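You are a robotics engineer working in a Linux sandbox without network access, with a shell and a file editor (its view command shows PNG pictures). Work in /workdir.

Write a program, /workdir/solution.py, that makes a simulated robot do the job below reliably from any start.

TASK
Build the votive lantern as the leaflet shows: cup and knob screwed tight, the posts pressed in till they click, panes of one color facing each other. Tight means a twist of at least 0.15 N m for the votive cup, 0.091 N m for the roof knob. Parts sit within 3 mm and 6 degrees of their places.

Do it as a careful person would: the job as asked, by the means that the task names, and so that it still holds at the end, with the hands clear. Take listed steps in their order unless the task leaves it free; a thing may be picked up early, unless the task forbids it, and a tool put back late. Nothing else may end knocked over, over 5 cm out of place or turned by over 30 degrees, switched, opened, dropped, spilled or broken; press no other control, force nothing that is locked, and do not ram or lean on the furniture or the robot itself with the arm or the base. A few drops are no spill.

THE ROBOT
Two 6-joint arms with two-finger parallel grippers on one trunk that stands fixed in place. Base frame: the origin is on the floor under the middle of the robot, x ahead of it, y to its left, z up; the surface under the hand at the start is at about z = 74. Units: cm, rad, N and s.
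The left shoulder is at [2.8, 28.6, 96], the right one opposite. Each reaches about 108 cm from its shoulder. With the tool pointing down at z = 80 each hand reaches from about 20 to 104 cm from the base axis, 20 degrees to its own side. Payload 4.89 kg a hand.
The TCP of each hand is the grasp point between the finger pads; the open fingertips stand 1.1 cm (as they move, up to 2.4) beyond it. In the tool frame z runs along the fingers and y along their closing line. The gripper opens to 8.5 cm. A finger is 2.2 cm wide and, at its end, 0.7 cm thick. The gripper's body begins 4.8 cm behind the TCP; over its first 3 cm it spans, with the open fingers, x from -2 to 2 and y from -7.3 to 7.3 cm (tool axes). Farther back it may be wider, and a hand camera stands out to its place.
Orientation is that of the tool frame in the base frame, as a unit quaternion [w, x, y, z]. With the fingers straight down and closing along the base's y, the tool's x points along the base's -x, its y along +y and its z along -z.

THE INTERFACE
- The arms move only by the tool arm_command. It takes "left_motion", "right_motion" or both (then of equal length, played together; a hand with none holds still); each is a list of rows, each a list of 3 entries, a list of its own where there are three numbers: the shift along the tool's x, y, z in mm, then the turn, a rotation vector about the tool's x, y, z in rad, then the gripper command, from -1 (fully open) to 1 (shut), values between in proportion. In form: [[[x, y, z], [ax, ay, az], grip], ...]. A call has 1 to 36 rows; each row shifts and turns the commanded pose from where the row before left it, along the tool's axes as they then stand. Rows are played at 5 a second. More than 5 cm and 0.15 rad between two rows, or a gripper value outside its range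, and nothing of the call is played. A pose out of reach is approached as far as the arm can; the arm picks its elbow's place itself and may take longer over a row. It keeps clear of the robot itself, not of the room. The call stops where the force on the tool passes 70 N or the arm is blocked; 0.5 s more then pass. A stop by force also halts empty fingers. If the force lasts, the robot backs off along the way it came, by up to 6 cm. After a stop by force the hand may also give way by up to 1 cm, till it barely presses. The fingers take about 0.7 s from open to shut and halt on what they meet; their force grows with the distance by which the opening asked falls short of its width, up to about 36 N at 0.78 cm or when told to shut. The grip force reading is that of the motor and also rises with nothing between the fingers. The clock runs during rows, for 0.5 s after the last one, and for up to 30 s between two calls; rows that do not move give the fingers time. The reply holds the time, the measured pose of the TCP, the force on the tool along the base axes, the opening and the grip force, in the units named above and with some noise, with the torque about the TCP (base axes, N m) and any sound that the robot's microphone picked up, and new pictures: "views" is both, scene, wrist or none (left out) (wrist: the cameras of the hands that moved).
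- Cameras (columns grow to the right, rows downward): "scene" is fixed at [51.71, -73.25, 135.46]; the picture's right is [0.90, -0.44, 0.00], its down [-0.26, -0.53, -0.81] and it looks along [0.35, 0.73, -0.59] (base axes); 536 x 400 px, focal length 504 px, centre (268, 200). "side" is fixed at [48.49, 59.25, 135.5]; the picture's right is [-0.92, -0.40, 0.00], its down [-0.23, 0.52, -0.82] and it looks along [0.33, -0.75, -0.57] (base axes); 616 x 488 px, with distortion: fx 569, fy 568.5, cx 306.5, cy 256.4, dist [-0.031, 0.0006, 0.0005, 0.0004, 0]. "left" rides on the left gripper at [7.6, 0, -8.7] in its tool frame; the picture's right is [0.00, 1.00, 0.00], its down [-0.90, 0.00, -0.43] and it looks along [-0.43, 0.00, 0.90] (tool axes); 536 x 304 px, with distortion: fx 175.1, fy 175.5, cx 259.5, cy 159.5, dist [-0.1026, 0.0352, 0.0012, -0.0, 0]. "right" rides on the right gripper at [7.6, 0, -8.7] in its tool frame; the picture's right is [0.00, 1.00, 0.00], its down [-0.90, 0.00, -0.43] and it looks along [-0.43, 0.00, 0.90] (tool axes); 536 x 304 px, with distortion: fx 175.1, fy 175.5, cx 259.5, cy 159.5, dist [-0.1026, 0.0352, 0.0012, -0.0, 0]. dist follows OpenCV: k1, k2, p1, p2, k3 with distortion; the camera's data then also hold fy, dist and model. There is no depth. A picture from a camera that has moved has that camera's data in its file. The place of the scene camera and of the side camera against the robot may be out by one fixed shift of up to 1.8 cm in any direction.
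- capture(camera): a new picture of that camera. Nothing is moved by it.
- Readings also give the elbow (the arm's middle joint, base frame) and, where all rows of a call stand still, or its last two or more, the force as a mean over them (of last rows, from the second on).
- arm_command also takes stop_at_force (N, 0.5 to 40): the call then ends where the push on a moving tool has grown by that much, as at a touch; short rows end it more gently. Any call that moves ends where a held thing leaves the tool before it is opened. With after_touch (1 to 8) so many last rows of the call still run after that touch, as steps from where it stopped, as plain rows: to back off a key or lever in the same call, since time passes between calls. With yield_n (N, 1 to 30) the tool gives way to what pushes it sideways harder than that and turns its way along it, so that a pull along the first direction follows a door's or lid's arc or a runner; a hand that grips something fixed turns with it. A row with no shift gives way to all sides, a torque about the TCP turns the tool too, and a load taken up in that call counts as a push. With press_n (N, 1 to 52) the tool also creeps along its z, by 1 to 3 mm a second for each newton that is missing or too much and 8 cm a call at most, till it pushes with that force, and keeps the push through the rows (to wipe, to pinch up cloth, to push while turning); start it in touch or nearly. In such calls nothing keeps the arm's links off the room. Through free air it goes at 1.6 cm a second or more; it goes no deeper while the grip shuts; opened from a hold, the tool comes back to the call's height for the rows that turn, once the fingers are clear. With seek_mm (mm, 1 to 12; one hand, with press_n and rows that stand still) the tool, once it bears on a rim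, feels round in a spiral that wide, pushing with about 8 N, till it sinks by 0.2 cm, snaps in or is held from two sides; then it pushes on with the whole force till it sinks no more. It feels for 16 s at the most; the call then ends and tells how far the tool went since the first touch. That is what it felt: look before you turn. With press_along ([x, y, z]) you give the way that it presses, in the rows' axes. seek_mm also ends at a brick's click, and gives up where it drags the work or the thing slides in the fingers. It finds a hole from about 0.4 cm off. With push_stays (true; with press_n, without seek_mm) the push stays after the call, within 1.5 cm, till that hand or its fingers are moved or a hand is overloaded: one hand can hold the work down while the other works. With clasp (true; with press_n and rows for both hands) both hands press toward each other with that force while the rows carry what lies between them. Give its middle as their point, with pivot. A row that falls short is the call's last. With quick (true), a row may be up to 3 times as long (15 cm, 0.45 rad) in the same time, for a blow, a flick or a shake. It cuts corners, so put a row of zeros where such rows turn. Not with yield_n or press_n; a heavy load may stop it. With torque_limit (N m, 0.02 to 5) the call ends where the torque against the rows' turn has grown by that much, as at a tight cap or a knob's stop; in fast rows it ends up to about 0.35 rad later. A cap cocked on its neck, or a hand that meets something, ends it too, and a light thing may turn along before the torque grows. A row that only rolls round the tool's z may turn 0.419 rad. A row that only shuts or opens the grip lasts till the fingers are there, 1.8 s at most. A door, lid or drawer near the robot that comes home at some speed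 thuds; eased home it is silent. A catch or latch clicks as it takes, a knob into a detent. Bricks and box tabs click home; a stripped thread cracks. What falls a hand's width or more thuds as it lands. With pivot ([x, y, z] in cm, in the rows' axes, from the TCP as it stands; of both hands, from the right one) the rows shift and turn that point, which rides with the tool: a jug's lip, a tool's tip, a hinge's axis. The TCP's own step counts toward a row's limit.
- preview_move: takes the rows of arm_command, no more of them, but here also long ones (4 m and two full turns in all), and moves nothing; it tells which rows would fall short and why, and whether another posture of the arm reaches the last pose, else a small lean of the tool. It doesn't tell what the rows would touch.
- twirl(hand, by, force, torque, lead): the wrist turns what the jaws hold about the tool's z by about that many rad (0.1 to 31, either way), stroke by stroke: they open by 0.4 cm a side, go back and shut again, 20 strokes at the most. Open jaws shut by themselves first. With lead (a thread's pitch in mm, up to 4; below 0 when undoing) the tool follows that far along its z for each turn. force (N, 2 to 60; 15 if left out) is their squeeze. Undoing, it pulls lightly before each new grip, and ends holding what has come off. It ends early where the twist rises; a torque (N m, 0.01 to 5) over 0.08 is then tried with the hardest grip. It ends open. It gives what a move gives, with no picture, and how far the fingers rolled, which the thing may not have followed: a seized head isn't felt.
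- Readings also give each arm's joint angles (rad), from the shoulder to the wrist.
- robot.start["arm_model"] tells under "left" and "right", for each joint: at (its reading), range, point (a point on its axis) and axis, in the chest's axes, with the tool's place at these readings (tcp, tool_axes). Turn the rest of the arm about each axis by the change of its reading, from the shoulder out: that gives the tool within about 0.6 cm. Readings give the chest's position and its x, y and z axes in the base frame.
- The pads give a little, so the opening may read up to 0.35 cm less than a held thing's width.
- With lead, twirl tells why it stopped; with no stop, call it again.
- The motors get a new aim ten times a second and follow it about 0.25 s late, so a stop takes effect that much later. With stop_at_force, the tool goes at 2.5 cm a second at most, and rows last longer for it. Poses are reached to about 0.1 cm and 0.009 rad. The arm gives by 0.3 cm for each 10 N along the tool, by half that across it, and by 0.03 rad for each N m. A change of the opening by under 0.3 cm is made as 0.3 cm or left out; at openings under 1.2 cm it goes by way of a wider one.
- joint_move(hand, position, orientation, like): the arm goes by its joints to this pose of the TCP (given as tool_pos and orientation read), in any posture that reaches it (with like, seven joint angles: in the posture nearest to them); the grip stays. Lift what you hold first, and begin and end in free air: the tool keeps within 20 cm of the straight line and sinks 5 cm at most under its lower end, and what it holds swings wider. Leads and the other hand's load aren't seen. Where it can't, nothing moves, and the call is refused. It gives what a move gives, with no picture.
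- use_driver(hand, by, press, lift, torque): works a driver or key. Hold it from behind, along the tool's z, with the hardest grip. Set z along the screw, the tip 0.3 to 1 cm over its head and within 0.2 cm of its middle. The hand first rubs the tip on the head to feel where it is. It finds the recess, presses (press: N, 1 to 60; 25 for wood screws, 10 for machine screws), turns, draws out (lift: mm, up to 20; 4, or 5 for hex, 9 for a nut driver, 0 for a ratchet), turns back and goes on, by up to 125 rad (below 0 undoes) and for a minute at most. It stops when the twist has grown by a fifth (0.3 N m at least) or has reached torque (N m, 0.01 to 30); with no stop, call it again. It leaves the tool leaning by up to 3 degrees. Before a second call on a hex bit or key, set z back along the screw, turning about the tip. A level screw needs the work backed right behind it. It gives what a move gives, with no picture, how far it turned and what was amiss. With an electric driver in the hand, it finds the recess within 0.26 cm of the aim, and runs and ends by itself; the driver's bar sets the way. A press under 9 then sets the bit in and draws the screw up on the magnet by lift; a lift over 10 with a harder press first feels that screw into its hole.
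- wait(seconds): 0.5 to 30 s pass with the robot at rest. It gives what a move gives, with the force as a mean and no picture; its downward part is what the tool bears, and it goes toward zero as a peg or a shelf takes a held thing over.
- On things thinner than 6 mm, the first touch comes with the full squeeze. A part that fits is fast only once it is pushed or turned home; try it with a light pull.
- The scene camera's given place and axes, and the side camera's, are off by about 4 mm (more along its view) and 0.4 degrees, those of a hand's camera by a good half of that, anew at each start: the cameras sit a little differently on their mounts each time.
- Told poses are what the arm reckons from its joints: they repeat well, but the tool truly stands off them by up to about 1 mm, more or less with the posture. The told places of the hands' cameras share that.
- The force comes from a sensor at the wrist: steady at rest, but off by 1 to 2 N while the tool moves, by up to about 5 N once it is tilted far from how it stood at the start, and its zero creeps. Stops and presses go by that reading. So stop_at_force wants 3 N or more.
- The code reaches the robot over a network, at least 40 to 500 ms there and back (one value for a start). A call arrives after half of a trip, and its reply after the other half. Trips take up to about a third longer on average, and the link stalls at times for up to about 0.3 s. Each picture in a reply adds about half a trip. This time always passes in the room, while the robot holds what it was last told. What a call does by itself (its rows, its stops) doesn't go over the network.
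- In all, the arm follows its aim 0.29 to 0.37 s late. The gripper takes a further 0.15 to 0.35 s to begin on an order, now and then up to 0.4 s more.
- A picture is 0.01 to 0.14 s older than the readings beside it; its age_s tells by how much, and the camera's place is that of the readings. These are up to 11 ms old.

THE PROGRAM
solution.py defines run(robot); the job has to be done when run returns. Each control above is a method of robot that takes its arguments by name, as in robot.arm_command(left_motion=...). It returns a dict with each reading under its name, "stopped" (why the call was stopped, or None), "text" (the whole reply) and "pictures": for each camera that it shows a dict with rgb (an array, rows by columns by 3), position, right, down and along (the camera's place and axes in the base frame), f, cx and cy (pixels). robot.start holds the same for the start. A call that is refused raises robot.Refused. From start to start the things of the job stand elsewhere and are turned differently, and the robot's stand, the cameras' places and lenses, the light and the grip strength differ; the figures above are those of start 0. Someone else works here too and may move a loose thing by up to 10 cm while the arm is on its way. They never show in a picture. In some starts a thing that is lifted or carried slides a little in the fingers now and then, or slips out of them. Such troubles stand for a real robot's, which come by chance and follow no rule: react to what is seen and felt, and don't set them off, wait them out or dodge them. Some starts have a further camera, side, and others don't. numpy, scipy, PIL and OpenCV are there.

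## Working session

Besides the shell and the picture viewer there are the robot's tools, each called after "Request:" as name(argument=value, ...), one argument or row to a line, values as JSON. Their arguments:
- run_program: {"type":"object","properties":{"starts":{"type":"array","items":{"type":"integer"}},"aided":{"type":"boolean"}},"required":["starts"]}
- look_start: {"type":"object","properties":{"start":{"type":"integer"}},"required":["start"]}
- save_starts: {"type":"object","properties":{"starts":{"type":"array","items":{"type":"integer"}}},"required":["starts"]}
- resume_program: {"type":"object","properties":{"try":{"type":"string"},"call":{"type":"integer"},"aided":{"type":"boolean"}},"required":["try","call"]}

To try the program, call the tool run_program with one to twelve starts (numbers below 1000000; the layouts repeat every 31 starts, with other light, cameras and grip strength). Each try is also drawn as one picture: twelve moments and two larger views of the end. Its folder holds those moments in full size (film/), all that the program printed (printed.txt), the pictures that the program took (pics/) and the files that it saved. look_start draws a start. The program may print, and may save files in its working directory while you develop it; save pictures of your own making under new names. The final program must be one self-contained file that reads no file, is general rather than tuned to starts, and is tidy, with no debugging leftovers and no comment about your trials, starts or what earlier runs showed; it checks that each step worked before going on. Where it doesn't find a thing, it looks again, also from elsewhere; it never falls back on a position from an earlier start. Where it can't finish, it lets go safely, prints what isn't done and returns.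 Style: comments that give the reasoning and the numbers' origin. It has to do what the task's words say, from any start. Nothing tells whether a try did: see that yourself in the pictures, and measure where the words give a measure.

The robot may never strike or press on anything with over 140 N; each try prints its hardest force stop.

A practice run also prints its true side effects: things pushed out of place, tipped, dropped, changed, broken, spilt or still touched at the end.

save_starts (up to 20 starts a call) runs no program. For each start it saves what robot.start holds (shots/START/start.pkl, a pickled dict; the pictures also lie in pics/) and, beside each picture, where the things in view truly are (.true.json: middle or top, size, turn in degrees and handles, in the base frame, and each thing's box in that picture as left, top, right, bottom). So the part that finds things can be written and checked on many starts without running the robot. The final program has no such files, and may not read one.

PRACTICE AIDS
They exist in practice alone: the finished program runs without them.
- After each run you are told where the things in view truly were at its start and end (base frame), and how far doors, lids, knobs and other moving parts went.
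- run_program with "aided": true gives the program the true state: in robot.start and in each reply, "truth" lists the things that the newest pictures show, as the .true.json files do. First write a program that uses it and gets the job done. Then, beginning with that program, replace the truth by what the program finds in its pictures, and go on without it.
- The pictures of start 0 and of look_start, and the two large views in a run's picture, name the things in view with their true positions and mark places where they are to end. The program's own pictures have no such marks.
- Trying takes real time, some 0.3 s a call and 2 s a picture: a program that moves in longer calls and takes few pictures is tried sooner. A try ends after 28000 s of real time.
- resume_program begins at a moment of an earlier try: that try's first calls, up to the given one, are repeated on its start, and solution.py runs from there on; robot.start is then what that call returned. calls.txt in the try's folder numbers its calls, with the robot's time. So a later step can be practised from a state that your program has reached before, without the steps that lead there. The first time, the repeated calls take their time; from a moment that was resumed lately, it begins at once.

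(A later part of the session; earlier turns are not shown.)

```bash
cd /workdir && cat dev/src/60_task.py
```

```text
# ---------------------------------------------------------------- the job

# A way to pinch an upright part: the point that the fingertips reach down to and the
# tool's bearings (both in the part's frame), the width between the pads, the opening
# asked, how far short of its seat the part must be let go, and a cost.
Hold = collections.namedtuple("Hold", "point bearings width asked short cost", defaults=(0, 0, 0))
ANY_WAY = np.arange(24) * math.pi / 12
ALONG, ACROSS = (0, math.pi), (QUARTER, -QUARTER)
PANE_HOLDS = [Hold((0, 0, 7.0), ALONG, 0.3),
              # By its edges, a pane is reached farther off, but the fingers meet the posts.
              Hold((0, 0, 8.2), ACROSS, 7.6, asked=7.3, short=2.8, cost=5)]
HOLDS = {
    CUP: [Hold((0, 0, 1.0), ANY_WAY, 4.5)],
    CANDLE: [Hold((0, 0, 2.2), ANY_WAY, 3.8, asked=3.45)],   # wax gets half the squeeze
    POST: [Hold((0, 0, 7.1), ALONG + ACROSS, 1.6)],
    ORANGE_PANE: PANE_HOLDS,
    GREEN_PANE: PANE_HOLDS,
    FRAME: [Hold((0, 4.55 * s, 0.2), ALONG, 2.1) for s in (-1, 1)]
    + [Hold((4.55 * s, 0, 0.2), ACROSS, 2.1) for s in (-1, 1)],
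    ROOF: [Hold((0, 0, 3.45), ANY_WAY, 3.4)],
    KNOB: [Hold((0, 0, 0.25), ANY_WAY, 2.55)]}
LEANS = (0, 0.15, -0.15, 0.3, -0.3, 0.45, -0.45, 0.6, -0.6, 0.75, -0.75, 0.9, -0.9)

# In how many ways a thing looks the same when turned about its z; 0 for round ones.
WAYS = {BASE: 4, CUP: 0, CANDLE: 0, POST: 4, ORANGE_PANE: 2, GREEN_PANE: 2, FRAME: 4, ROOF: 4,
        KNOB: 0, POST_HOLDER: 2, PANE_RACK: 1}

Grasp = collections.namedtuple("Grasp", "arm hold in_hand hover")


class Seat:
    """Where a part ends: a pose on a carrier.

    entry is the height over it at which the part is free to move sideways, and rest
    the height at which it lies before it is screwed or pressed home.
    """

    def __init__(self, carrier, local, entry, rest=0.0):
        self.carrier, self.local, self.entry, self.rest = carrier, local, entry, rest

    def poses(self, shape):
        """All the poses in which a part is at home there."""
        ways = WAYS[shape] or 16
        return [self.carrier.at @ self.local @ pose(yaw=2 * math.pi * k / ways) for k in range(ways)]

    def nearest(self, part):
        """The pose at home that is most like the part's present one."""
        home = self.carrier.at @ self.local
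        yaw = yaw_of(inverse(home) @ part.at)
        ways = WAYS[part.shape]
        return home @ pose(yaw=yaw - wrap(yaw, 2 * math.pi / ways) if ways else yaw)


def upright(shape):
    """The stances of a shape on its foot, 7.5 degrees apart."""
    ways = WAYS[shape]
    return [pose(UP * TABLE, yaw=k * math.pi / 24) for k in range(48 // ways if ways else 1)]


def patch_round(point, half):
    return np.array([point[:2] - half, point[:2] + half])


class Job:
    def __init__(self, robot):
        self.robot = robot
        self.arms = [Arm(robot, name) for name in SIDE]
        self.base = Thing("base", BASE)
        self.holder, self.rack = Thing("post holder", POST_HOLDER), Thing("pane rack", PANE_RACK)
        self.posts = [Thing("post", POST, pose([x, 0, SLOT_FLOOR])) for x in POST_ROW]
        kinds = [("orange pane", ORANGE_PANE), ("green pane", GREEN_PANE)] * 2
        self.panes = [Thing(*kind, pose([0, y, SLOT_FLOOR])) for kind, y in zip(kinds, PANE_ROW)]
        for post, pane in zip(self.posts, self.panes):
            post.ride_on(self.holder)
            pane.ride_on(self.rack)
        self.cup, self.candle = Thing("cup", CUP), Thing("candle", CANDLE)
        self.frame, self.roof = Thing("frame", FRAME), Thing("roof", ROOF)
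        self.knob, self.leaflet = Thing("knob", KNOB), Thing("leaflet", LEAFLET)
        self.known = []     # the things that have been found
        self.busy = None    # the arm that is not parked

    # ---- moving about

    def space(self, arm, *ignored):
        other = self.arms[1 - self.arms.index(arm)]
        return Space(arm.side, [thing for thing in self.known
                                if thing is not arm.held and thing not in ignored], other.tool)

    def travel(self, arm, goal):
        """Takes a hand to a pose; the other hand first gets out of the way."""
        if self.busy not in (arm, None):
            self.park(self.busy)
        self.busy = arm
        load = arm.held and (arm.held.shape, arm.in_hand)
        arm.follow(self.space(arm).route(arm.aim, goal, arm.opening, load))

    @staticmethod
    def parking(arm):
        return pose([42, 50 * arm.side, 104], tool_axes(0))

    def park(self, arm):
        self.travel(arm, self.parking(arm))
        self.busy = None

    def view_from(self, arm, at):
        self.travel(arm, within_reach(arm.side, at))
        return arm.look(self.known)

    def arm_for(self, point):
        """The arm at work if a point lies well within its reach, else the nearer one."""
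        return min(self.arms, key=lambda arm: np.linalg.norm(point - shoulder(arm.side))
                   - 8 * (arm is self.busy))

    # ---- finding things

    def overlaps(self, thing):
        """Whether a thing is believed to be inside another one."""
        inner = carry(thing.at, 0.7 * thing.shape.corners + 0.3 * thing.shape.middle)
        return any(other.shape.distance(carry(inverse(other.at), inner)).min() < -0.25
                   for other in self.known if other not in thing.group())

    def find(self, thing, sweep, stances=None):
        """Looks for a thing in a sweep; tells whether it was found, and then places it."""
        before, best, best_merit = thing.at, None, 0
        turning = 0.1 * bool(WAYS[thing.shape] or stances)
        for score, at in sweep.guesses(thing, stances or upright(thing.shape)):
            thing.move(at)
            if score > 0.15 and not self.overlaps(thing):
                share, tried = fit(thing, sweep.views, self.known, (1, 1, 0, 0, 0, turning))
                if share > 0.3 and tried >= 15 and score * share > max(best_merit, 0.12):
                    best, best_merit = thing.at, score * share
        thing.move(before if best is None else best)
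        if best is not None and thing not in self.known:
            self.known += thing.group()
        return best is not None

    def find_leaflet(self, views):
        """The leaflet is only in the way; its foot is sought facing the robot, behind the parts."""
        sweep = Sweep(views, WORK_AREA + [[26, 0], [4, 0]])
        stances = [pose(UP * TABLE, yaw=yaw) for yaw in np.arange(-2.7, -0.4, 0.087)]
        fits = []
        for _, at in sweep.guesses(Thing("foot", LEAFLET_FOOT), stances, most=6):
            self.leaflet.move(at)
            share, _ = fit(self.leaflet, views, self.known, (5, 2, 0, 0, 0, 0.1), reaches=(4, 4, 2, 1))
            fits.append((share, self.leaflet.at))
        share, self.leaflet.at = max(fits, key=lambda pair: pair[0])
        if share > 0.3 and self.leaflet not in self.known:
            self.known.append(self.leaflet)

    def survey_views(self, places):
        """Pictures from over the tallest parts; places are x, y on the own side, and lean."""
        views = []
        for arm in sorted(self.arms, key=lambda arm: arm is not self.busy):
            arm.fingers(WIDE_OPEN)
            for x, y, lean in places:
                views.append(self.view_from(arm, pose([x, y * arm.side, 101], tool_axes(0, lean))))
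        return views

    def survey(self):
        """Finds everything, and learns how each camera sits on its hand."""
        self.busy = self.arms[1]
        self.park(self.arms[1])
        loose = [self.base, self.rack, self.holder, self.roof, self.frame,
                 self.candle, self.cup, self.knob]
        views = []
        for places in ([(62, 30, 0), (82, 30, 0), (80, 6, 0.2), (60, 5, 0)],
                       [(50, 20, 0), (72, 44, 0), (82, 18, 0.4), (70, -8, 0)]):
            views += self.survey_views(places)
            sweep = Sweep(views, WORK_AREA)
            missing = [thing.name for thing in loose
                       if thing not in self.known and not self.find(thing, sweep)]
            self.find_leaflet(views)
            if not missing:
                break
        else:
            raise Trouble("not found: " + ", ".join(missing))
        for arm in self.arms[::-1]:
            self.calibrate(arm)

    def calibrate(self, arm):
        """An offset of the camera turns with the wrist and the base does not, which tells them apart."""
        for _ in range(3):
            heading = heading_to(arm.side, self.base.middle())
            over = self.base.at[:3, 3] + UP * 17.5
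            views = [self.view_from(arm, pose(over, tool_axes(heading + yaw))) for yaw in (-1.5, 0, 1.5)]
            arm.camera.mount = np.eye(4)
            # The task puts the mount's error at about 2 mm and 0.2 degrees.
            fit(self.base, views, self.known, (1, 1, 0, 0, 0, 0.1), reaches=(1, 0.5, 0.3, 0.2, 0.15),
                mount=(0.2, 0.2, 0.15, 0.004, 0.004, 0.004))
            if all(self.seen(self.base, view) for view in views):
                return
            arm.camera.mount = np.eye(4)
            self.find_again(self.base, views[-1])
        raise Trouble(f"the {arm.name} camera could not be calibrated on the base")

    def seen(self, thing, view, reach=0.3):
        """Whether a view shows a thing where it is believed; None if it can't tell."""
        offsets = np.concatenate([outline(part, view, self.known, reach)[2] for part in thing.group()])
        return None if len(offsets) < 15 else bool(np.mean(~np.isnan(offsets)) > 0.4)

    def refit(self, thing, view, play=0.4):
        """Corrects a thing's place from one view; tells how much outline confirmed it."""
        before = thing.at
        share, tried = fit(thing, [view], self.known,
                           (play, play, 0, 0, 0, 0.1 * play * bool(WAYS[thing.shape])),
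                           reaches=(0.7, 0.4, 0.2, 0.15))
        if share > 0.35 and tried >= 15:
            return share * tried
        thing.move(before)
        return 0

    def find_again(self, thing, view):
        """Looks for a thing that is not where it was: in a view at hand, from above, then all over."""
        print(f"The {thing.name} is not where it was; looking for it.")
        near = patch_round(thing.middle(), 13 + thing.shape.radius)
        if self.find(thing, Sweep([view], near)):
            return
        arm = self.busy
        heading = heading_to(arm.side, thing.middle())
        views = [self.view_from(arm, pose(thing.middle() * [1, 1, 0] + UP * 101, tool_axes(heading + yaw)))
                 for yaw in (-1.2, 0, 1.2)]
        if self.find(thing, Sweep(views, near)):
            return
        if not arm.held:
            views = self.survey_views([(62, 30, 0), (82, 30, 0), (80, 6, 0.2), (60, 5, 0)])
            if self.find(thing, Sweep(views, WORK_AREA)):
                return
        raise Trouble(f"the {thing.name} was not found")

    # ---- picking

    def seat_cost(self, space, goal, hold, seat):
        """The cost of a tool pose at a seat, by the room that the opening fingers have."""
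        gap = min(space.clearance(shifted(goal, UP * height), min(hold.width + 1.2, WIDE_OPEN))
                  for height in (0, 1.5, 3))
        return math.inf if gap < 0.08 else 2 * max(0.8 - gap, 0)

    def pick_cost(self, space, own, tool, hold, hover):
        gap_open = min(hold.width + 2.0, WIDE_OPEN)
        way = [shifted(tool, UP * height) for height in np.linspace(0, hover, 4)]
        gap = min([space.clearance(at, gap_open, floor=0.6) for at in way]
                  + [space.clearance(way[-1], WIDE_OPEN) - 0.5])
        if gap < 0.25 or min(own.gap(hand_shape(gap_open), at) for at in way) < 0.1:
            return math.inf
        return 2 * max(1.2 - gap, 0)

    def choose_grasp(self, part, seat):
        """The hand and hold that reach both a part and its seat most easily."""
        top = carry(part.at, part.shape.corners)[:, 2].max()
        homes = seat.poses(part.shape)
        options = []
        for arm, hold, lean in itertools.product(self.arms, HOLDS[part.shape], LEANS):
            point = carry(part.at, hold.point)
            hover = top - point[2] + 2.5
            for bearing in hold.bearings:
                tool = pinch(point, yaw_of(part.at) + bearing, lean, hold.width)
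                cost = strain(arm.side, [tool, shifted(tool, UP * hover)])
                if cost < math.inf:
                    cost += hold.cost + 0.3 * (arm is not self.busy)
                    cost += 0.02 * max(-arm.side * point[1], 0)   # reaching across the other arm
                    options.append((cost, Grasp(arm, hold, inverse(tool) @ part.at, hover), tool))
        spaces = {arm: Space(arm.side, [thing for thing in self.known if thing is not part],
                             self.parking(other)) for arm, other in zip(self.arms, self.arms[::-1])}
        own = Space(1, [part], self.arms[1].tool)
        best, least = None, math.inf
        for cost, grasp, tool in sorted(options, key=lambda option: option[0]):
            if cost > least:
                break
            cost += self.pick_cost(spaces[grasp.arm], own, tool, grasp.hold, grasp.hover)
            if cost < least:
                cost += self.choose_home(spaces[grasp.arm], grasp.hold, grasp.in_hand, seat, homes, tool)[0]
            if cost < least:
                best, least = grasp, cost
        if best is None:
            raise Trouble(f"no hand can take the {part.name} to its place")
        return best

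    def choose_home(self, space, hold, in_hand, seat, homes, start):
        """The cheapest of a seat's poses for a part held in this way, as (cost, pose)."""
        options = []
        for home in homes:
            goal = shifted(home @ inverse(in_hand), UP * hold.short)
            cost = strain(space.side, [goal, shifted(goal, UP * (seat.entry - hold.short + 2))])
            options.append((cost + 0.1 * np.linalg.norm(rotvec(inverse(start) @ goal)), goal, home))
        best = (math.inf, None)
        for cost, goal, home in sorted(options, key=lambda option: option[0]):
            if cost >= best[0]:
                break
            cost += self.seat_cost(space, goal, hold, seat)
            if cost < best[0]:
                best = (cost, home)
        return best

    def pick(self, part, seat):
        """Takes a part in the fingers and lifts it clear; gives the grasp."""
        for _ in range(5):
            grasp = self.choose_grasp(part, seat)
            arm, planned = grasp.arm, part.at
            arm.fingers(WIDE_OPEN)
            view = self.view_from(arm, shifted(planned @ inverse(grasp.in_hand), UP * grasp.hover))
            whole = part.carrier or part
            if not (self.refit(whole, view) and self.refit(part, view, play=0.15)):
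                self.find_again(whole, view)
            elif apart(planned, part.at) < 1.0:
                break
        else:
            raise Trouble(f"the {part.name} could not be made out from close by")
        tool = part.at @ inverse(grasp.in_hand)
        arm.fingers(min(grasp.hold.width + 2.0, WIDE_OPEN))
        arm.go(shifted(tool, UP * grasp.hover))
        if arm.feel(tool, force=5) and apart(arm.tool, tool) > 0.4:
            arm.rise(grasp.hover)
            raise Trouble(f"the fingers met something over the {part.name}")
        arm.fingers(grasp.hold.asked)
        if abs(arm.opening - grasp.hold.width) > min(0.45, 0.6 * grasp.hold.width):
            width = arm.opening
            arm.fingers(min(grasp.hold.width + 2.0, WIDE_OPEN))
            arm.rise(grasp.hover)
            raise Trouble(f"the fingers closed to {width} cm on the {part.name}")
        arm.held, arm.in_hand = part, grasp.in_hand
        part.ride_on(None)
        arm.rise(3.5)
        return grasp

    # ---- placing

    def measure_held(self, arm, view):
        """Corrects the pose of the held part: it can slide and swing between the pads."""
        part = arm.held
        twist = 0.05 if part.shape is ROOF else 0.004   # its round boss can turn between them
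        share, tried = fit(part, [view], self.known, (0.3, 0.04, 0.15, 0.004, 0.03, twist),
                           axes=arm.tool[:3, :3], reaches=(0.8, 0.4, 0.2, 0.15))
        if share > 0.3 and tried >= 10:
            arm.in_hand = inverse(arm.tool) @ part.at
        part.at = arm.tool @ arm.in_hand

    def line_up(self, grasp, seat):
        """Brings the held part over its seat by sight; gives the tool's pose at the seat."""
        arm, part = grasp.arm, grasp.arm.held
        gap, sighted = 2.0, False
        for _ in range(6):
            _, home = self.choose_home(self.space(arm), grasp.hold, arm.in_hand, seat,
                                       seat.poses(part.shape), arm.aim)
            if home is None:
                raise Trouble(f"the {part.name} can't be brought to its place as it is held")
            hover = shifted(home @ inverse(arm.in_hand), UP * (seat.entry + gap))
            if not sighted and part.shape in (FRAME, ROOF):
                self.sight_past(arm, hover)
                sighted = True
                continue
            view = self.view_from(arm, hover)
            self.measure_held(arm, view)
            if not sighted and not self.refit(self.base, view):
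                self.find_again(self.base, view)
                continue
            if seat.carrier is self.roof:
                self.refit(self.roof, view, play=0.15)
            goal = seat.nearest(part) @ inverse(arm.in_hand)
            error = inverse(arm.tool) @ shifted(goal, UP * (seat.entry + gap))
            if gap < 2 and np.linalg.norm(error[:3, 3]) < 0.2 and np.linalg.norm(rotvec(error)) < 0.02:
                return goal
            gap = 0.8
        raise Trouble(f"the {part.name} could not be lined up with its place")

    def sight_past(self, arm, hover):
        """A wide part hides the lantern under it, so that is looked at from beside."""
        for aside in ([-9, 0, 0], [0, 13, 0], [0, -13, 0]):
            at = shifted(hover, (hover[:3, :3] @ aside) * [1, 1, 0] + UP * 2)
            if strain(arm.side, [at]) < math.inf and self.space(arm).clearance(
                    at, arm.opening, (arm.held.shape, arm.in_hand)) > 1:
                view = self.view_from(arm, at)
                self.measure_held(arm, view)
                if self.refit(self.base, view) > 40:
                    return
        self.find_again(self.base, arm.look(self.known))

    def place(self, grasp, seat):
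        """Lowers the held part into its seat and lets go."""
        arm, part, short = grasp.arm, grasp.arm.held, grasp.hold.short
        for aside in ((0, 0), (0, 0), (0.15, 0), (-0.15, 0), (0, 0.12), (0, -0.12)):
            goal = self.line_up(grasp, seat)
            goal = shifted(goal, (goal[:3, :3] @ [*aside, 0]) * [1, 1, 0])
            hover = shifted(goal, UP * (seat.entry + 0.8))
            arm.go(hover)
            arm.feel(shifted(goal, UP * (short or -0.6)))
            height = arm.tool[2, 3] - goal[2, 3] - (short or seat.rest)
            if height < min(0.5, 0.6 * (seat.entry - seat.rest)):
                break
            print(f"The {part.name} stopped {height:.2f} cm over its seat; trying again.")
            arm.go(hover, step=1.0)
        else:
            raise Trouble(f"the {part.name} does not go into its place")
        if part.shape is POST:
            self.push(arm, 20)
        self.release(arm, grasp.hold.width + 1.2)
        part.at = shifted(seat.nearest(part), UP * seat.rest)
        part.ride_on(seat.carrier)
        arm.rise(grasp.hover + 1)

    def release(self, arm, opening):
        arm.held = None
        arm.fingers(min(opening, WIDE_OPEN))

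    def push(self, arm, force):
        """Presses down in small steps till a click or a force, then eases off."""
        clicks, start = arm.clicks, arm.aim
        for _ in range(12):
            # The arm gives about 5 mm for 10 N, so a step adds some 6 N.
            arm.play([shifted(arm.aim, -UP * 0.3)] * 2)
            if arm.clicks > clicks or arm.read("contact_force")[2] > force:
                break
        arm.play(line(arm.aim, shifted(start, UP * (arm.tool[2, 3] - start[2, 3] + 0.1)), 0.5))

    def install(self, part, seat):
        """Picks and places a part; after a mishap it is sought and taken again."""
        for attempt in range(5):
            try:
                self.place(self.pick(part, seat), seat)
                return
            except Trouble as trouble:
                print(f"Trouble: {trouble}.")
                arm = self.busy
                if arm.held and "left the tool" in str(trouble):
                    arm.held = None
                    arm.rise(5)
                    arm.fingers(WIDE_OPEN)
                    self.find_again(part, arm.look(self.known))
                if attempt == 4 or arm.held:
                    raise

    def upright_pinch(self, point, width, bearings, leans, sweeps=(0,)):
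        """The arm and pose that pinch a point on the lantern most easily."""
        options = []
        for (arm, other), bearing, lean in itertools.product(
                zip(self.arms, self.arms[::-1]), bearings, leans):
            tool = pinch(point, bearing, lean, width)
            cost = strain(arm.side, [tool, shifted(tool, UP * 3)]) + 0.3 * (arm is not self.busy)
            options.append((cost, arm, other, tool))
        for cost, arm, other, tool in sorted(options, key=lambda option: option[0]):
            space = Space(arm.side, self.known, self.parking(other))
            if cost < math.inf and space.clearance(shifted(tool, UP * 3), round(width + 1.2, 1)) > 0.2:
                return arm, tool
        raise Trouble("no hand reaches the lantern from above")

    def press_post(self, post, seat):
        """The grip slips at about 24 N, so a stiffer post is pressed on its shoulders."""
        for _ in range(3):
            home = seat.nearest(post)
            arm, tool = self.upright_pinch(carry(home, UP * SHOULDER), 0.9,
                                           yaw_of(home) + np.arange(4) * QUARTER, LEANS)
            clicks = arm.clicks
            self.travel(arm, shifted(tool, UP * 3))
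            arm.fingers(0.9)   # either side of the pin
            if arm.feel(shifted(tool, -UP * 0.5)):
                self.push(arm, 52)
            arm.rise(4)
            if arm.clicks > clicks:
                return
        raise Trouble("a post did not click")

    def screw(self, part, seat, torque):
        """Turns a part that lies on its thread till it is tight."""
        hold = HOLDS[part.shape][0]
        for _ in range(3):
            arm, tool = self.upright_pinch(carry(part.at, hold.point), hold.width, ANY_WAY, [0])
            arm.fingers(WIDE_OPEN)
            before = part.at
            view = self.view_from(arm, shifted(tool, UP * 5))
            if not self.refit(self.base, view):
                self.find_again(self.base, view)
            elif apart(before, part.at) < 1:
                break
        if seat.carrier is self.roof:
            self.refit(self.roof, view, play=0.15)
        tool = shifted(tool, (part.at - before)[:3, 3])
        arm.fingers(hold.width + 1.6)
        arm.go(shifted(tool, UP * 3))
        arm.feel(tool)
        for _ in range(6):
            arm.take_in(self.robot.twirl(hand=arm.name, by=15, force=20, torque=torque, lead=1.0))
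            arm.aim, arm.asked = arm.tool, arm.opening
            if "torque asked for" in (arm.reply["stopped"] or ""):
                break
        else:
            raise Trouble(f"the {part.name} did not come tight")
        part.at = seat.nearest(part)
        arm.fingers(WIDE_OPEN)
        arm.rise(5)

    # ---- the leaflet's steps

    def nearest_first(self, parts):
        return sorted(parts, key=lambda part: part.at[0, 3])

    def build(self):
        self.survey()
        seat = Seat(self.base, pose(UP * 3.0), entry=1.0, rest=0.3)
        self.install(self.cup, seat)
        self.screw(self.cup, seat, 0.21)
        self.install(self.candle, Seat(self.base, pose(UP * 4.6), entry=1.8))
        sockets = [Seat(self.base, pose([x, y, 1.8]), entry=1.2, rest=0.13) for x, y in CORNERS]
        sockets.sort(key=lambda seat: -(self.base.at @ seat.local)[0, 3])
        for post, seat in zip(self.nearest_first(self.posts), sockets):
            clicks = sum(arm.clicks for arm in self.arms)
            self.install(post, seat)
            if sum(arm.clicks for arm in self.arms) == clicks:
                self.press_post(post, seat)
            post.at = seat.nearest(post)
        for shape, sides in ((ORANGE_PANE, (0, 2)), (GREEN_PANE, (1, 3))):
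            panes = self.nearest_first([pane for pane in self.panes if pane.shape is shape])
            for pane, side in zip(panes, sides):
                self.install(pane, Seat(self.base, pose(yaw=side * QUARTER) @ pose([0, PITCH, 3.0]), entry=10.7))
        self.install(self.frame, Seat(self.base, pose(UP * 12.7), entry=1.0))
        self.install(self.roof, Seat(self.base, pose(UP * 13.2), entry=0.7))
        seat = Seat(self.roof, pose(UP * 4.8), entry=1.0, rest=0.5)
        self.install(self.knob, seat)
        self.screw(self.knob, seat, 0.135)
        self.park(self.busy)


def run(robot):
    job = Job(robot)
    try:
        job.build()
        print("The lantern is built.")
    except Trouble as trouble:
        print(f"Not done: {trouble}.")
```

```bash
cd /workdir && cat dev/rec.py && cat dev/data.py && cat tmp/show.py && ls runs tmp | head -120
```

```text
# ======================= development recorder (not part of the solution) =======================
import pickle as _pk, time as _tm, traceback as _tb, builtins as _bi
_EV=[]; _TR={}; _LOGF=open('trace.txt','w'); _N=[0]; _T=[0]
def _log(*a): _LOGF.write(f'[{_N[0]:3d} {_T[0]:5.0f}] '+' '.join(str(x) for x in a)+'\n'); _LOGF.flush()
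def print(*a): _log('PRINT',*a); _bi.print(f'[{_N[0]}]',*a)
np.set_printoptions(precision=2,suppress=True,linewidth=200)
_NAME={'base':'lantern base','candle':'votive candle','orange pane':'orange glass pane','green pane':'green glass pane','frame':'lantern top frame','roof':'lantern roof','cup':'votive cup','post':'lantern post','knob':'roof knob','post holder':'lantern post holder','pane rack':'glass pane holder','leaflet':'lantern leaflet'}
_LAST=[[]]
class _Rob:
    def __init__(s,r): s._r=r; s.start=r.start; s.Refused=r.Refused
    def __getattr__(s,k):
        f=getattr(s._r,k)
        def g(**kw):
            r=f(**kw); _N[0]+=1; _T[0]=r.get('t',_T[0])
            if r.get('pictures'): _LAST[0]=r.get('truth',[])
            h=kw.get('hand') or ('left' if 'left_motion' in kw else 'right')
            ex=[l for l in r['text'].split('\n') if l and not l.startswith(('t:','left_','right_','chest','left joints','right joints','picture'))]
            if r['stopped'] and "row's line" in r['stopped']: ex=['touch']+[l for l in ex if "row's line" not in l]
            if k!='capture' and (ex and not r.get('pictures') or r['stopped'] or k!='arm_command' or np.abs(r[h+'_contact_force']).max()>4): _log('   ',k[:5],h[0],r[h+'_tool_pos'],'F',r[h+'_contact_force'],'T',r[h+'_ft_torque'],'op',r[h+'_opening'],str(ex)[:330])
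            return r
        return g
def _err(t):
    c=[x for x in _LAST[0] if x['name']==_NAME.get(t.name)]
    if not c: return 'no truth'
    m=t.middle(); x=min(c,key=lambda x:np.linalg.norm(np.array(x['centre'])-m)); w=WAYS.get(t.shape,1)
    return f"err {m-x['centre']} yaw {math.degrees(wrap(yaw_of(t.at)-math.radians(x['yaw']),2*math.pi/max(w,2))) if w else 0:.1f} tilt {math.degrees(lean_of(t.at)):.1f}/{x['tilt']}"
_fit=fit; _LF=[None]
def fit(*a,**k):
    r=_fit(*a,**k); _LF[0]=f'q {r[0]:.2f}/{r[1]}'; return r
def _wrap(cls,name,after=None,before=None):
    f=getattr(cls,name)
    def g(s,*a,**k):
        b=before(s,*a,**k) if before else None
        r=f(s,*a,**k)
        if after: after(s,r,b,*a,**k)
        return r
    setattr(cls,name,g)
def _looked(s,v,b,things):
    _EV.append(dict(n=_N[0],arm=s.name,picture=dict(s.reply['pictures'][s.name]),tool=s.tool,opening=s.opening,mount=s.camera.mount.copy(),truth=_LAST[0],held=s.held and s.held.name,things=[(t.name,t.at.copy()) for t in things]))
    for x in _LAST[0]:
        k=x['name']; c=np.array(x['centre']); old=_TR.setdefault(k,[])
        if not any(np.linalg.norm(c-o)<0.6 for o in old):
            if len(old)>=(4 if k=='lantern post' else 2 if 'glass pane' in k and 'holder' not in k else 1) and not (s.held and _NAME[s.held.name]==k): _log('  TRUTH new place',k,x['centre'],x['yaw'],x['tilt'])
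            old.append(c)
_wrap(Arm,'look',_looked)
_wrap(Job,'refit',lambda s,r,b,t,*a,**k:_log('  refit',t.name,_LF[0],'moved',(t.at-b)[:2,3],_err(t)),lambda s,t,*a,**k:t.at.copy())
_wrap(Job,'find',lambda s,r,b,t,*a,**k:_log('  find',t.name,r,t.middle(),_err(t) if len(s.known)>15 else ''))
def _mh(s,r,b,arm,*a,**k):
    d=inverse(b)@arm.in_hand; _log('  held',arm.held.name,_LF[0],'shift',arm.in_hand[:3,3]-b[:3,3],'rot',np.degrees(b[:3,:3]@rotvec(d)),_err(arm.held))
_wrap(Job,'measure_held',_mh,lambda s,arm,*a,**k:arm.in_hand.copy())
_wrap(Job,'calibrate',lambda s,r,b,arm:_log('CAL',arm.name,_LF[0],arm.camera.mount[:3,3],np.degrees(rotvec(arm.camera.mount)),_err(s.base)))
def _cg(s,g,b,part,*a,**k):
    t=part.at@inverse(g.in_hand); sp,ro,_=posture(g.arm.side,t)
    _log('GRASP',part.name,g.arm.name,part.middle(),f'w {g.hold.width} lean {math.pi-lean_of(t):.2f} spare {sp:.1f} roll {ro:.1f} cpu {_tm.process_time()-b:.1f}')
_wrap(Job,'choose_grasp',_cg,lambda *a,**k:_tm.process_time())
_run=run
def run(robot):
    try: _run(_Rob(robot))
    except Exception: print('CRASH',_tb.format_exc()[-700:])
    finally:
        _log('cpu',_tm.process_time())
        for e in _EV: e['picture']['rgb']=cv2.imencode('.png',e['picture']['rgb'])[1]
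        _pk.dump(_EV,open('looks.pkl','wb'))
"""dev: loads logged pictures with truth"""
import pickle,glob,sys,math,numpy as np,cv2
def lib(*parts):
    import types
    m=types.ModuleType('S')
    src=''.join(open(f).read() for f in sorted(glob.glob('/workdir/dev/src/*.py')) if not parts or any(p in f for p in parts))
    open('/workdir/tmp/_lib.py','w').write(src)
    exec(compile(src,'/workdir/tmp/_lib.py','exec'),m.__dict__); return m
def things(S,truth):
    SH={'lantern base':S.BASE,'votive candle':S.CANDLE,'orange glass pane':S.ORANGE_PANE,'green glass pane':S.GREEN_PANE,'lantern top frame':S.FRAME,'lantern roof':S.ROOF,'votive cup':S.CUP,'lantern post':S.POST,'roof knob':S.KNOB,'lantern post holder':S.POST_HOLDER,'lantern leaflet':S.LEAFLET}
    out=[]
    for t in truth:
        sh=SH.get(t['name'],S.PANE_RACK if 'pane' in t['name'] else None)
        if sh is None: continue
        out.append(S.Thing(t['name'],sh,S.pose(t['centre'][:2]+[t['foot_top_z'][0]],yaw=math.radians(t['yaw']))@S.pose([0,-9.65*(sh is S.LEAFLET),0])))
    return out
def mont(ims,cols,f,s=1):
    ims=[cv2.resize(i,None,fx=s,fy=s,interpolation=cv2.INTER_CUBIC) if s!=1 else i for i in ims]
    while len(ims)%cols: ims.append(ims[0]*0)
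    cv2.imwrite(f,np.vstack([np.hstack(ims[k:k+cols]) for k in range(0,len(ims),cols)])[...,::-1])
def q2R(S,q): return S.Rotation.from_quat(list(q[1:])+[q[0]]).as_matrix()
def mkview(S,l,cams,known=[]):
    tag,h,r,last=l
    H=S.Thing('hand',S.hand_shape(round(last[h+'_opening'],1)),S.pose(last[h+'_tool_pos'],q2R(S,last[h+'_orientation'])))
    return S.View(r['pictures'][h],cams[h],H,list(known))
def draw(S,view,ths,scene,crop=None,s=3,reach=0.15,gamma=0.8):
    x0,y0,x1,y1=crop or (0,0,536,304)
    im=cv2.resize(view.rgb[y0:y1,x0:x1],None,fx=s,fy=s,interpolation=cv2.INTER_CUBIC)
    im=(255*np.clip(im/255.,0,1)**gamma).astype(np.uint8)
    for t in ths:
        P,g,o=S.outline(t,view,scene,reach)
        if not len(P): continue
        for p,oo in zip(view.project(P),o):
            x,y=((p-[x0,y0]+.5)*s-.5).round().astype(int)
            if 0<=x<im.shape[1]-1 and 0<=y<im.shape[0]-1: im[y:y+2,x:x+2]=(0,255,255) if abs(oo)<1.2 else (255,0,255)
    return im
def around(view,S,t,half):
    c=view.project(t.middle()[None])[0].round().astype(int); x=int(np.clip(c[0]-half,0,536-2*half)); y=int(np.clip(c[1]-half,0,304-2*half)); return (x,y,x+2*half,y+2*half)
def looks(S,run):
    E=pickle.load(open(f'/workdir/runs/{run}/looks.pkl','rb')); return {e['n']:e for e in E}
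def shapes(S): return {'base':S.BASE,'candle':S.CANDLE,'orange pane':S.ORANGE_PANE,'green pane':S.GREEN_PANE,'frame':S.FRAME,'roof':S.ROOF,'cup':S.CUP,'post':S.POST,'knob':S.KNOB,'post holder':S.POST_HOLDER,'pane rack':S.PANE_RACK,'leaflet':S.LEAFLET}
def replay(S,e):
    p=dict(e['picture']); p['rgb']=cv2.imdecode(p['rgb'],1); c=S.Camera(); c.mount=e['mount']
    T=[S.Thing(n,shapes(S)[n],at) for n,at in e['things']]
    v=S.View(p,c,S.Thing('hand',S.hand_shape(e['opening']),e['tool']),T); return v,T
def heldof(e,T):
    return min([t for t in T if t.name==e['held']],key=lambda t:np.linalg.norm(t.middle()-e['tool'][:3,3]))
import sys; sys.path.insert(0,'dev'); from data import *
S=lib()
# show.py cols scale crop run:n ...
cols,s=int(sys.argv[1]),int(sys.argv[2]); crop=tuple(map(int,sys.argv[3].split(','))); ims=[]; C={}
for a in sys.argv[4:]:
    r,ns=a.split(':')
    if r not in C: C[r]=looks(S,r)
    for n in ns.split(','):
        v,T=replay(S,C[r][int(n)]); im=draw(S,v,T,T,crop,s,reach=0.3); cv2.putText(im,r[:3]+r[9:]+':'+n,(3,14),0,.5,(255,255,0),1); ims.append(im)
mont(ims,cols,'tmp/a.png')
runs:
003_start0
004_start0
005_start0
006_start0
007_start0
008_start0
009_start0
010_start1
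010_start11
010_start16
010_start2
010_start21
010_start23
010_start26
010_start3
010_start4
010_start6
010_start8
010_start9
011_start1
011_start3
012_start3
012_start4

tmp:
_lib.py
a.png
b.png
colours.pkl
crop.py
g.py
logmont.py
m1.png
m2.png
m3.png
mont.py
o1.txt
o2.txt
plan1.py
show.py
t1.py
t10.py
t2.py
t3.py
t4.py
t5.py
t6.py
t7.py
t8.py
t9.py
```

```bash
cd /workdir && ls runs/012_start3 runs/012_start4 && tail -n 45 runs/012_start3/trace.txt | cut -c1-220
```

```text
runs/012_start3:
calls.txt
film
film.png
looks.pkl
pics
printed.txt
solution.py
trace.txt

runs/012_start4:
calls.txt
film
film.png
looks.pkl
pics
printed.txt
solution.py
trace.txt
[246   634]     arm_c r [59.86, -13.43, 86.37] F [-0.8, 0.1, 1.3] T [0.01, -0.11, 0.01] op 0.29 ['touch']
[248   638] GRASP green pane right [ 77.33 -26.3   79.35] w 0.3 lean 0.00 spare 18.7 roll 1.3 cpu 0.1
[251   644]   TRUTH new place green glass pane [59.7, -13.4, 81.7] -22.0 0
[251   644]   refit pane rack q 0.77/300 moved [0.03 0.02] err [ 0.18 -0.1  -0.  ] yaw -0.2 tilt 0.0/0
[251   644]   refit green pane q 0.53/107 moved [0.01 0.01] err [ 0.17 -0.07  0.05] yaw -0.2 tilt 0.0/0
[258   661]   held green pane q 0.78/76 shift [0.04 0.02 0.03] rot [ 0.03 -0.1   0.05] err [0.05 0.08 0.05] yaw -0.0 tilt 0.2/0
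[258   661]   refit base q 0.84/516 moved [-0. -0.] err [ 0.2  -0.08 -0.  ] yaw 0.6 tilt 0.0/0
[260   664]   held green pane q 0.74/76 shift [-0.08 -0.02  0.01] rot [ 0.04 -0.15 -0.04] err [0.1  0.06 0.1 ] yaw -0.4 tilt 0.4/0
[260   664]   refit base q 0.86/515 moved [ 0. -0.] err [ 0.2  -0.08 -0.  ] yaw 0.5 tilt 0.0/0
[263   675]     arm_c r [63.05, -5.46, 86.53] F [-0.2, 0.1, 1.0] T [-0.05, -0.08, 0.01] op 0.29 ['touch']
[265   678] GRASP frame left [90.28  5.22 74.6 ] w 2.1 lean 0.00 spare 4.5 roll 1.2 cpu 0.2
[269   693]   TRUTH new place green glass pane [62.9, -5.4, 81.7] -23.0 0
[269   693]   refit frame q 0.89/298 moved [-0.27  0.04] err [ 0.01 -0.04  0.  ] yaw 0.0 tilt 0.0/0
[269   693]   refit frame q 0.88/298 moved [-0.  0.] err [ 0.   -0.04  0.  ] yaw 0.0 tilt 0.0/0
[276   710]   held frame q 0.89/240 shift [ 0.   -0.01 -0.1 ] rot [-0.09 -0.06  0.19] err [-0.03 -0.04  0.09] yaw -0.7 tilt 0.2/0
[276   710]   refit base q 0.73/415 moved [-0.26  0.12] err [-0.06  0.04 -0.  ] yaw 0.1 tilt 0.0/0
[278   713]   held frame q 0.83/240 shift [-0.02  0.01  0.  ] rot [-0.12  0.3   0.03] err [0.02 0.03 0.02] yaw -0.7 tilt 0.2/0
[280   716]   held frame q 0.87/240 shift [ 0.02 -0.   -0.01] rot [-0.08 -0.02  0.01] err [-0.06  0.    0.06] yaw -0.2 tilt 0.3/0
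[282   720]     arm_c l [59.48, -13.58, 89.27] F [0.3, 0.2, 0.5] T [0.1, 0.03, -0.03] op 2.08 ['touch']
[284   723] GRASP roof right [ 93.08 -10.27  76.85] w 3.4 lean 0.15 spare 3.4 roll -0.3 cpu 0.1
[288   739]   TRUTH new place lantern top frame [61.2, -9.4, 87.3] -23.0 0
[288   739]   TRUTH new place lantern roof [88.6, -12.7, 76.9] -74.0 0
[288   739]   refit roof q 0.01/160 moved [-0.  0.] err [ 4.48  2.43 -0.05] yaw -1.4 tilt 0.0/0
[288   739] PRINT The roof is not where it was; looking for it.
[288   739]   find roof True [ 88.74 -12.74  76.85] err [ 0.14 -0.04 -0.05] yaw -0.0 tilt 0.0/0
[288   739] GRASP roof right [ 88.74 -12.74  76.85] w 3.4 lean 0.00 spare 4.6 roll -0.4 cpu 0.2
[290   742]   refit roof q 1.00/160 moved [0.02 0.  ] err [ 0.17 -0.04 -0.05] yaw -0.0 tilt 0.0/0
[290   742]   refit roof q 1.00/160 moved [ 0. -0.] err [ 0.17 -0.04 -0.05] yaw -0.0 tilt 0.0/0
[297   757]   held roof q 0.95/128 shift [-0.08 -0.01  0.02] rot [-0.01  0.52 -0.05] err [ 0.2  -0.02  0.05] yaw 0.3 tilt 0.4/0
[297   757]   refit base q 0.60/379 moved [ 0.18 -0.04] err [ 0.12  0.   -0.  ] yaw 0.6 tilt 0.0/0
[299   760]   held roof q 0.94/128 shift [-0.04 -0.04  0.06] rot [0.08 0.36 0.02] err [ 0.29 -0.04 -0.04] yaw -0.3 tilt 0.7/0
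[301   763]   held roof q 0.93/128 shift [-0.04  0.   -0.03] rot [-0.01  0.05  0.07] err [ 0.33 -0.    0.04] yaw -0.4 tilt 0.3/1
[303   766]     arm_c r [61.24, -9.36, 93.01] F [-0.6, -0.4, -0.9] T [0.03, -0.14, 0.03] op 3.35 ['touch']
[305   770] GRASP knob right [ 71.9  -15.74  75.02] w 2.55 lean 0.15 spare 21.1 roll -2.0 cpu 4.8
[306   776] PRINT Trouble: no clear way to the next pose.
[306   776] GRASP knob right [ 71.9  -15.74  75.02] w 2.55 lean 0.15 spare 21.1 roll -2.0 cpu 4.7
[306   776] PRINT Trouble: no clear way to the next pose.
[306   776] GRASP knob right [ 71.9  -15.74  75.02] w 2.55 lean 0.15 spare 21.1 roll -2.0 cpu 4.7
[306   776] PRINT Trouble: no clear way to the next pose.
[306   776] GRASP knob right [ 71.9  -15.74  75.02] w 2.55 lean 0.15 spare 21.1 roll -2.0 cpu 4.7
[306   776] PRINT Trouble: no clear way to the next pose.
[306   776] GRASP knob right [ 71.9  -15.74  75.02] w 2.55 lean 0.15 spare 21.1 roll -2.0 cpu 4.7
[306   776] PRINT Trouble: no clear way to the next pose.
[306   776] PRINT Not done: no clear way to the next pose.
[306   776] cpu 45.747507047
```

```bash
cd /workdir && grep -n "GRASP orange" runs/012_start4/trace.txt | head; tail -n 62 runs/012_start4/trace.txt | cut -c1-170; tail -n 8 runs/012_start3/calls.txt | cut -c1-200
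```

```text
112:[191   518] GRASP orange pane right [ 80.14 -18.83  79.35] w 0.3 lean 0.15 spare 16.4 roll -1.2 cpu 0.1
[161   455]   refit base q 0.83/223 moved [0.04 0.03] err [0.1 0.  0. ] yaw -0.2 tilt 0.0/0
[163   460]     arm_c l [72.56, 0.71, 85.49] F [-0.3, -0.2, 0.7] T [0.0, -0.05, 0.04] op 1.61 ['touch']
[164   461]     arm_c l [72.57, 0.69, 85.47] F [-0.9, 0.1, 6.0] T [0.05, 0.05, 0.02] op 1.61 []
[165   463]     arm_c l [72.58, 0.67, 85.47] F [-2.3, 0.2, 11.9] T [0.16, 0.09, 0.03] op 1.61 []
[166   464]     arm_c l [72.58, 0.64, 85.44] F [-3.0, 1.0, 17.6] T [0.15, 0.25, 0.02] op 1.61 []
[167   466]     arm_c l [72.53, 0.67, 85.36] F [-5.4, 0.5, 21.7] T [0.09, 0.2, 0.01] op 1.61 ['heard: snap']
[170   472] GRASP post left [83.46 28.22 80.55] w 1.6 lean 0.00 spare 13.1 roll -0.2 cpu 0.0
[173   480]   TRUTH new place lantern post [72.4, 0.7, 81.8] 6.0 0
[173   480]   refit post holder q 0.86/207 moved [-0.02  0.01] err [-0.04  0.02 -0.  ] yaw 0.1 tilt 0.0/0
[173   480]   refit post q 0.89/80 moved [0.07 0.01] err [0.02 0.05 0.05] yaw 0.1 tilt 0.0/0
[180   498]   held post q 0.98/51 shift [-0.07  0.    0.05] rot [ 0.05 -0.54 -0.  ] err [-0.   -0.02  0.03] yaw -0.0 tilt 0.6/0
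[180   498]   refit base q 0.79/284 moved [-0.01 -0.04] err [ 0.09 -0.04  0.  ] yaw -0.2 tilt 0.0/0
[182   501]   held post q 0.94/50 shift [-0.04 -0.02  0.05] rot [ 0.04 -0.32 -0.01] err [-0.06 -0.02 -0.05] yaw -0.5 tilt 0.2/1
[182   501]   refit base q 0.79/268 moved [ 0.01 -0.03] err [ 0.09 -0.07  0.  ] yaw 0.1 tilt 0.0/0
[184   505]     arm_c l [71.58, 9.2, 85.48] F [0.1, -0.5, 1.2] T [0.05, 0.0, 0.04] op 1.61 ['touch']
[185   507]     arm_c l [71.6, 9.19, 85.47] F [-0.6, -0.1, 6.1] T [0.05, 0.04, 0.04] op 1.61 []
[186   508]     arm_c l [71.62, 9.18, 85.46] F [0.0, 0.7, 11.9] T [0.12, 0.0, 0.03] op 1.61 []
[187   510]     arm_c l [71.68, 9.15, 85.43] F [-1.0, 1.0, 17.6] T [0.21, 0.13, 0.02] op 1.61 []
[188   511]     arm_c l [71.61, 9.18, 85.36] F [-4.6, 3.5, 21.3] T [0.08, 0.07, 0.01] op 1.61 ['heard: snap']
[191   518] GRASP orange pane right [ 80.14 -18.83  79.35] w 0.3 lean 0.15 spare 16.4 roll -1.2 cpu 0.1
[194   530]   TRUTH new place lantern post [71.5, 9.2, 81.8] 6.0 0
[194   530]   refit pane rack q 0.90/439 moved [0.15 0.17] err [0.13 0.09 0.  ] yaw 0.1 tilt 0.0/0
[194   530]   refit orange pane q 0.95/81 moved [-0.04 -0.02] err [0.05 0.01 0.05] yaw -0.4 tilt 0.0/0
[201   548]   held orange pane q 0.76/74 shift [ 0.19 -0.02  0.01] rot [ 0.01  0.06 -0.05] err [-0.14  0.    0.15] yaw 0.2 tilt 0.2/0
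[201   548]   refit base q 0.81/545 moved [0.06 0.02] err [ 0.16 -0.05  0.  ] yaw -0.2 tilt 0.0/0
[203   551]   held orange pane q 0.72/67 shift [-0.01 -0.03 -0.02] rot [-0.08 -0.4  -0.05] err [-0.22  0.04  0.14] yaw 0.2 tilt 0.5/0
[203   551]   refit base q 0.86/519 moved [-0.01 -0.02] err [ 0.15 -0.07  0.  ] yaw -0.1 tilt 0.0/0
[205   555]     arm_c r [75.84, 9.72, 96.32] F [-1.9, -0.3, 0.2] T [0.01, 0.1, -0.02] op 0.28 ['touch']
[205   555] PRINT The orange pane stopped 9.77 cm over its seat; trying again.
[208   560]   held orange pane q 0.87/67 shift [-0.03  0.02  0.01] rot [-0.03 -0.21  0.02] err [-0.16  0.05  0.14] yaw -0.4 tilt 0.3/1
[208   560]   refit base q 0.87/506 moved [-0.02  0.04] err [ 0.13 -0.02  0.  ] yaw -0.2 tilt 0.0/0
[210   563]   held orange pane q 0.90/68 shift [-0.03  0.    0.01] rot [-0.15 -0.55 -0.02] err [-0.17 -0.03  0.18] yaw -0.2 tilt 0.7/0
[210   563]   refit base q 0.85/509 moved [ 0.01 -0.01] err [ 0.14 -0.03  0.  ] yaw -0.2 tilt 0.0/0
[212   567]     arm_c r [75.91, 9.76, 96.33] F [-2.2, -0.3, 0.7] T [-0.03, -0.02, -0.03] op 0.28 ['touch']
[212   567] PRINT The orange pane stopped 9.77 cm over its seat; trying again.
[215   572]   held orange pane q 0.88/67 shift [-0.04  0.    0.01] rot [ 0.05 -0.11  0.04] err [-0.19  0.07  0.19] yaw -0.4 tilt 0.3/1
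[215   572]   refit base q 0.87/505 moved [-0.04  0.01] err [ 0.11 -0.02  0.  ] yaw -0.1 tilt 0.0/0
[217   575]   held orange pane q 0.88/67 shift [-0.05  0.    0.02] rot [-0.15 -0.43 -0.02] err [-0.11 -0.02  0.12] yaw 0.2 tilt 0.7/1
[217   575]   refit base q 0.83/509 moved [0.04 0.  ] err [ 0.15 -0.02  0.  ] yaw -0.2 tilt 0.0/0
[219   583]     arm_c r [75.71, 9.71, 90.15] F [-1.0, -0.2, -1.8] T [0.05, -0.37, -0.01] op 0.28 ['touch']
[219   583] PRINT The orange pane stopped 3.57 cm over its seat; trying again.
[222   589]   held orange pane q 0.94/66 shift [-0.13  0.03  0.01] rot [0.23 0.35 0.11] err [-0.02  0.09  0.66] yaw -0.3 tilt 0.5/1
[222   589]   refit base q 0.86/508 moved [-0.03  0.01] err [ 0.12 -0.01  0.  ] yaw 0.1 tilt 0.0/0
[224   592]   held orange pane q 0.94/66 shift [ 0.04 -0.02  0.02] rot [-0.13 -0.28 -0.06] err [-0.08  0.02  0.63] yaw 0.2 tilt 0.2/1
[224   592]   refit base q 0.86/507 moved [-0.02 -0.01] err [ 0.09 -0.02  0.  ] yaw 0.1 tilt 0.0/0
[226   596]     arm_c r [75.77, 9.7, 96.79] F [-1.4, -0.2, -0.2] T [0.01, -0.08, 0.0] op 0.28 ['touch']
[226   596] PRINT The orange pane stopped 10.19 cm over its seat; trying again.
[229   601]   held orange pane q 0.92/66 shift [-0.02  0.01  0.01] rot [-0.04 -0.37  0.02] err [-0.06  0.04  0.63] yaw 0.1 tilt 0.6/1
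[229   601]   refit base q 0.87/506 moved [0.01 0.02] err [ 0.1  -0.01  0.  ] yaw 0.1 tilt 0.0/0
[231   604]   held orange pane q 0.93/67 shift [ 0.01 -0.01  0.01] rot [-0.03  0.05 -0.01] err [-0.09  0.03  0.62] yaw 0.1 tilt 0.2/1
[231   604]   refit base q 0.84/505 moved [-0.02 -0.02] err [ 0.08 -0.02  0.  ] yaw 0.1 tilt 0.0/0
[233   610]     arm_c r [75.75, 9.79, 93.51] F [-2.5, -0.3, -0.3] T [0.02, -0.03, -0.05] op 0.28 ['touch']
[233   610] PRINT The orange pane stopped 6.89 cm over its seat; trying again.
[236   615]   held orange pane q 0.94/67 shift [-0.02 -0.02  0.02] rot [ 0.02 -0.18 -0.01] err [-0.1   0.03  0.64] yaw 0.2 tilt 0.2/1
[236   615]   refit base q 0.88/507 moved [ 0.01 -0.01] err [ 0.09 -0.03  0.  ] yaw 0.1 tilt 0.0/0
[238   618]   held orange pane q 0.93/67 shift [-0.   -0.    0.02] rot [ 0.01 -0.02  0.01] err [-0.09  0.02  0.64] yaw 0.1 tilt 0.2/1
[238   618]   refit base q 0.87/506 moved [0.04 0.01] err [ 0.13 -0.02  0.  ] yaw 0.1 tilt 0.0/0
[240   624]     arm_c r [75.83, 9.71, 94.15] F [-2.2, 1.5, -1.1] T [0.08, -0.05, -0.05] op 0.28 ['touch']
[240   624] PRINT The orange pane stopped 7.50 cm over its seat; trying again.
[241   626] PRINT Trouble: the orange pane does not go into its place.
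[241   626] PRINT Not done: the orange pane does not go into its place.
[241   626] cpu 17.812677316
299 760.1 s arm_command
300 761.4 s arm_command
301 762.7 s arm_command
302 763.9 s arm_command
303 766.3 s arm_command
304 767.8 s arm_command
305 769.9 s arm_command
306 776.4 s arm_command
```

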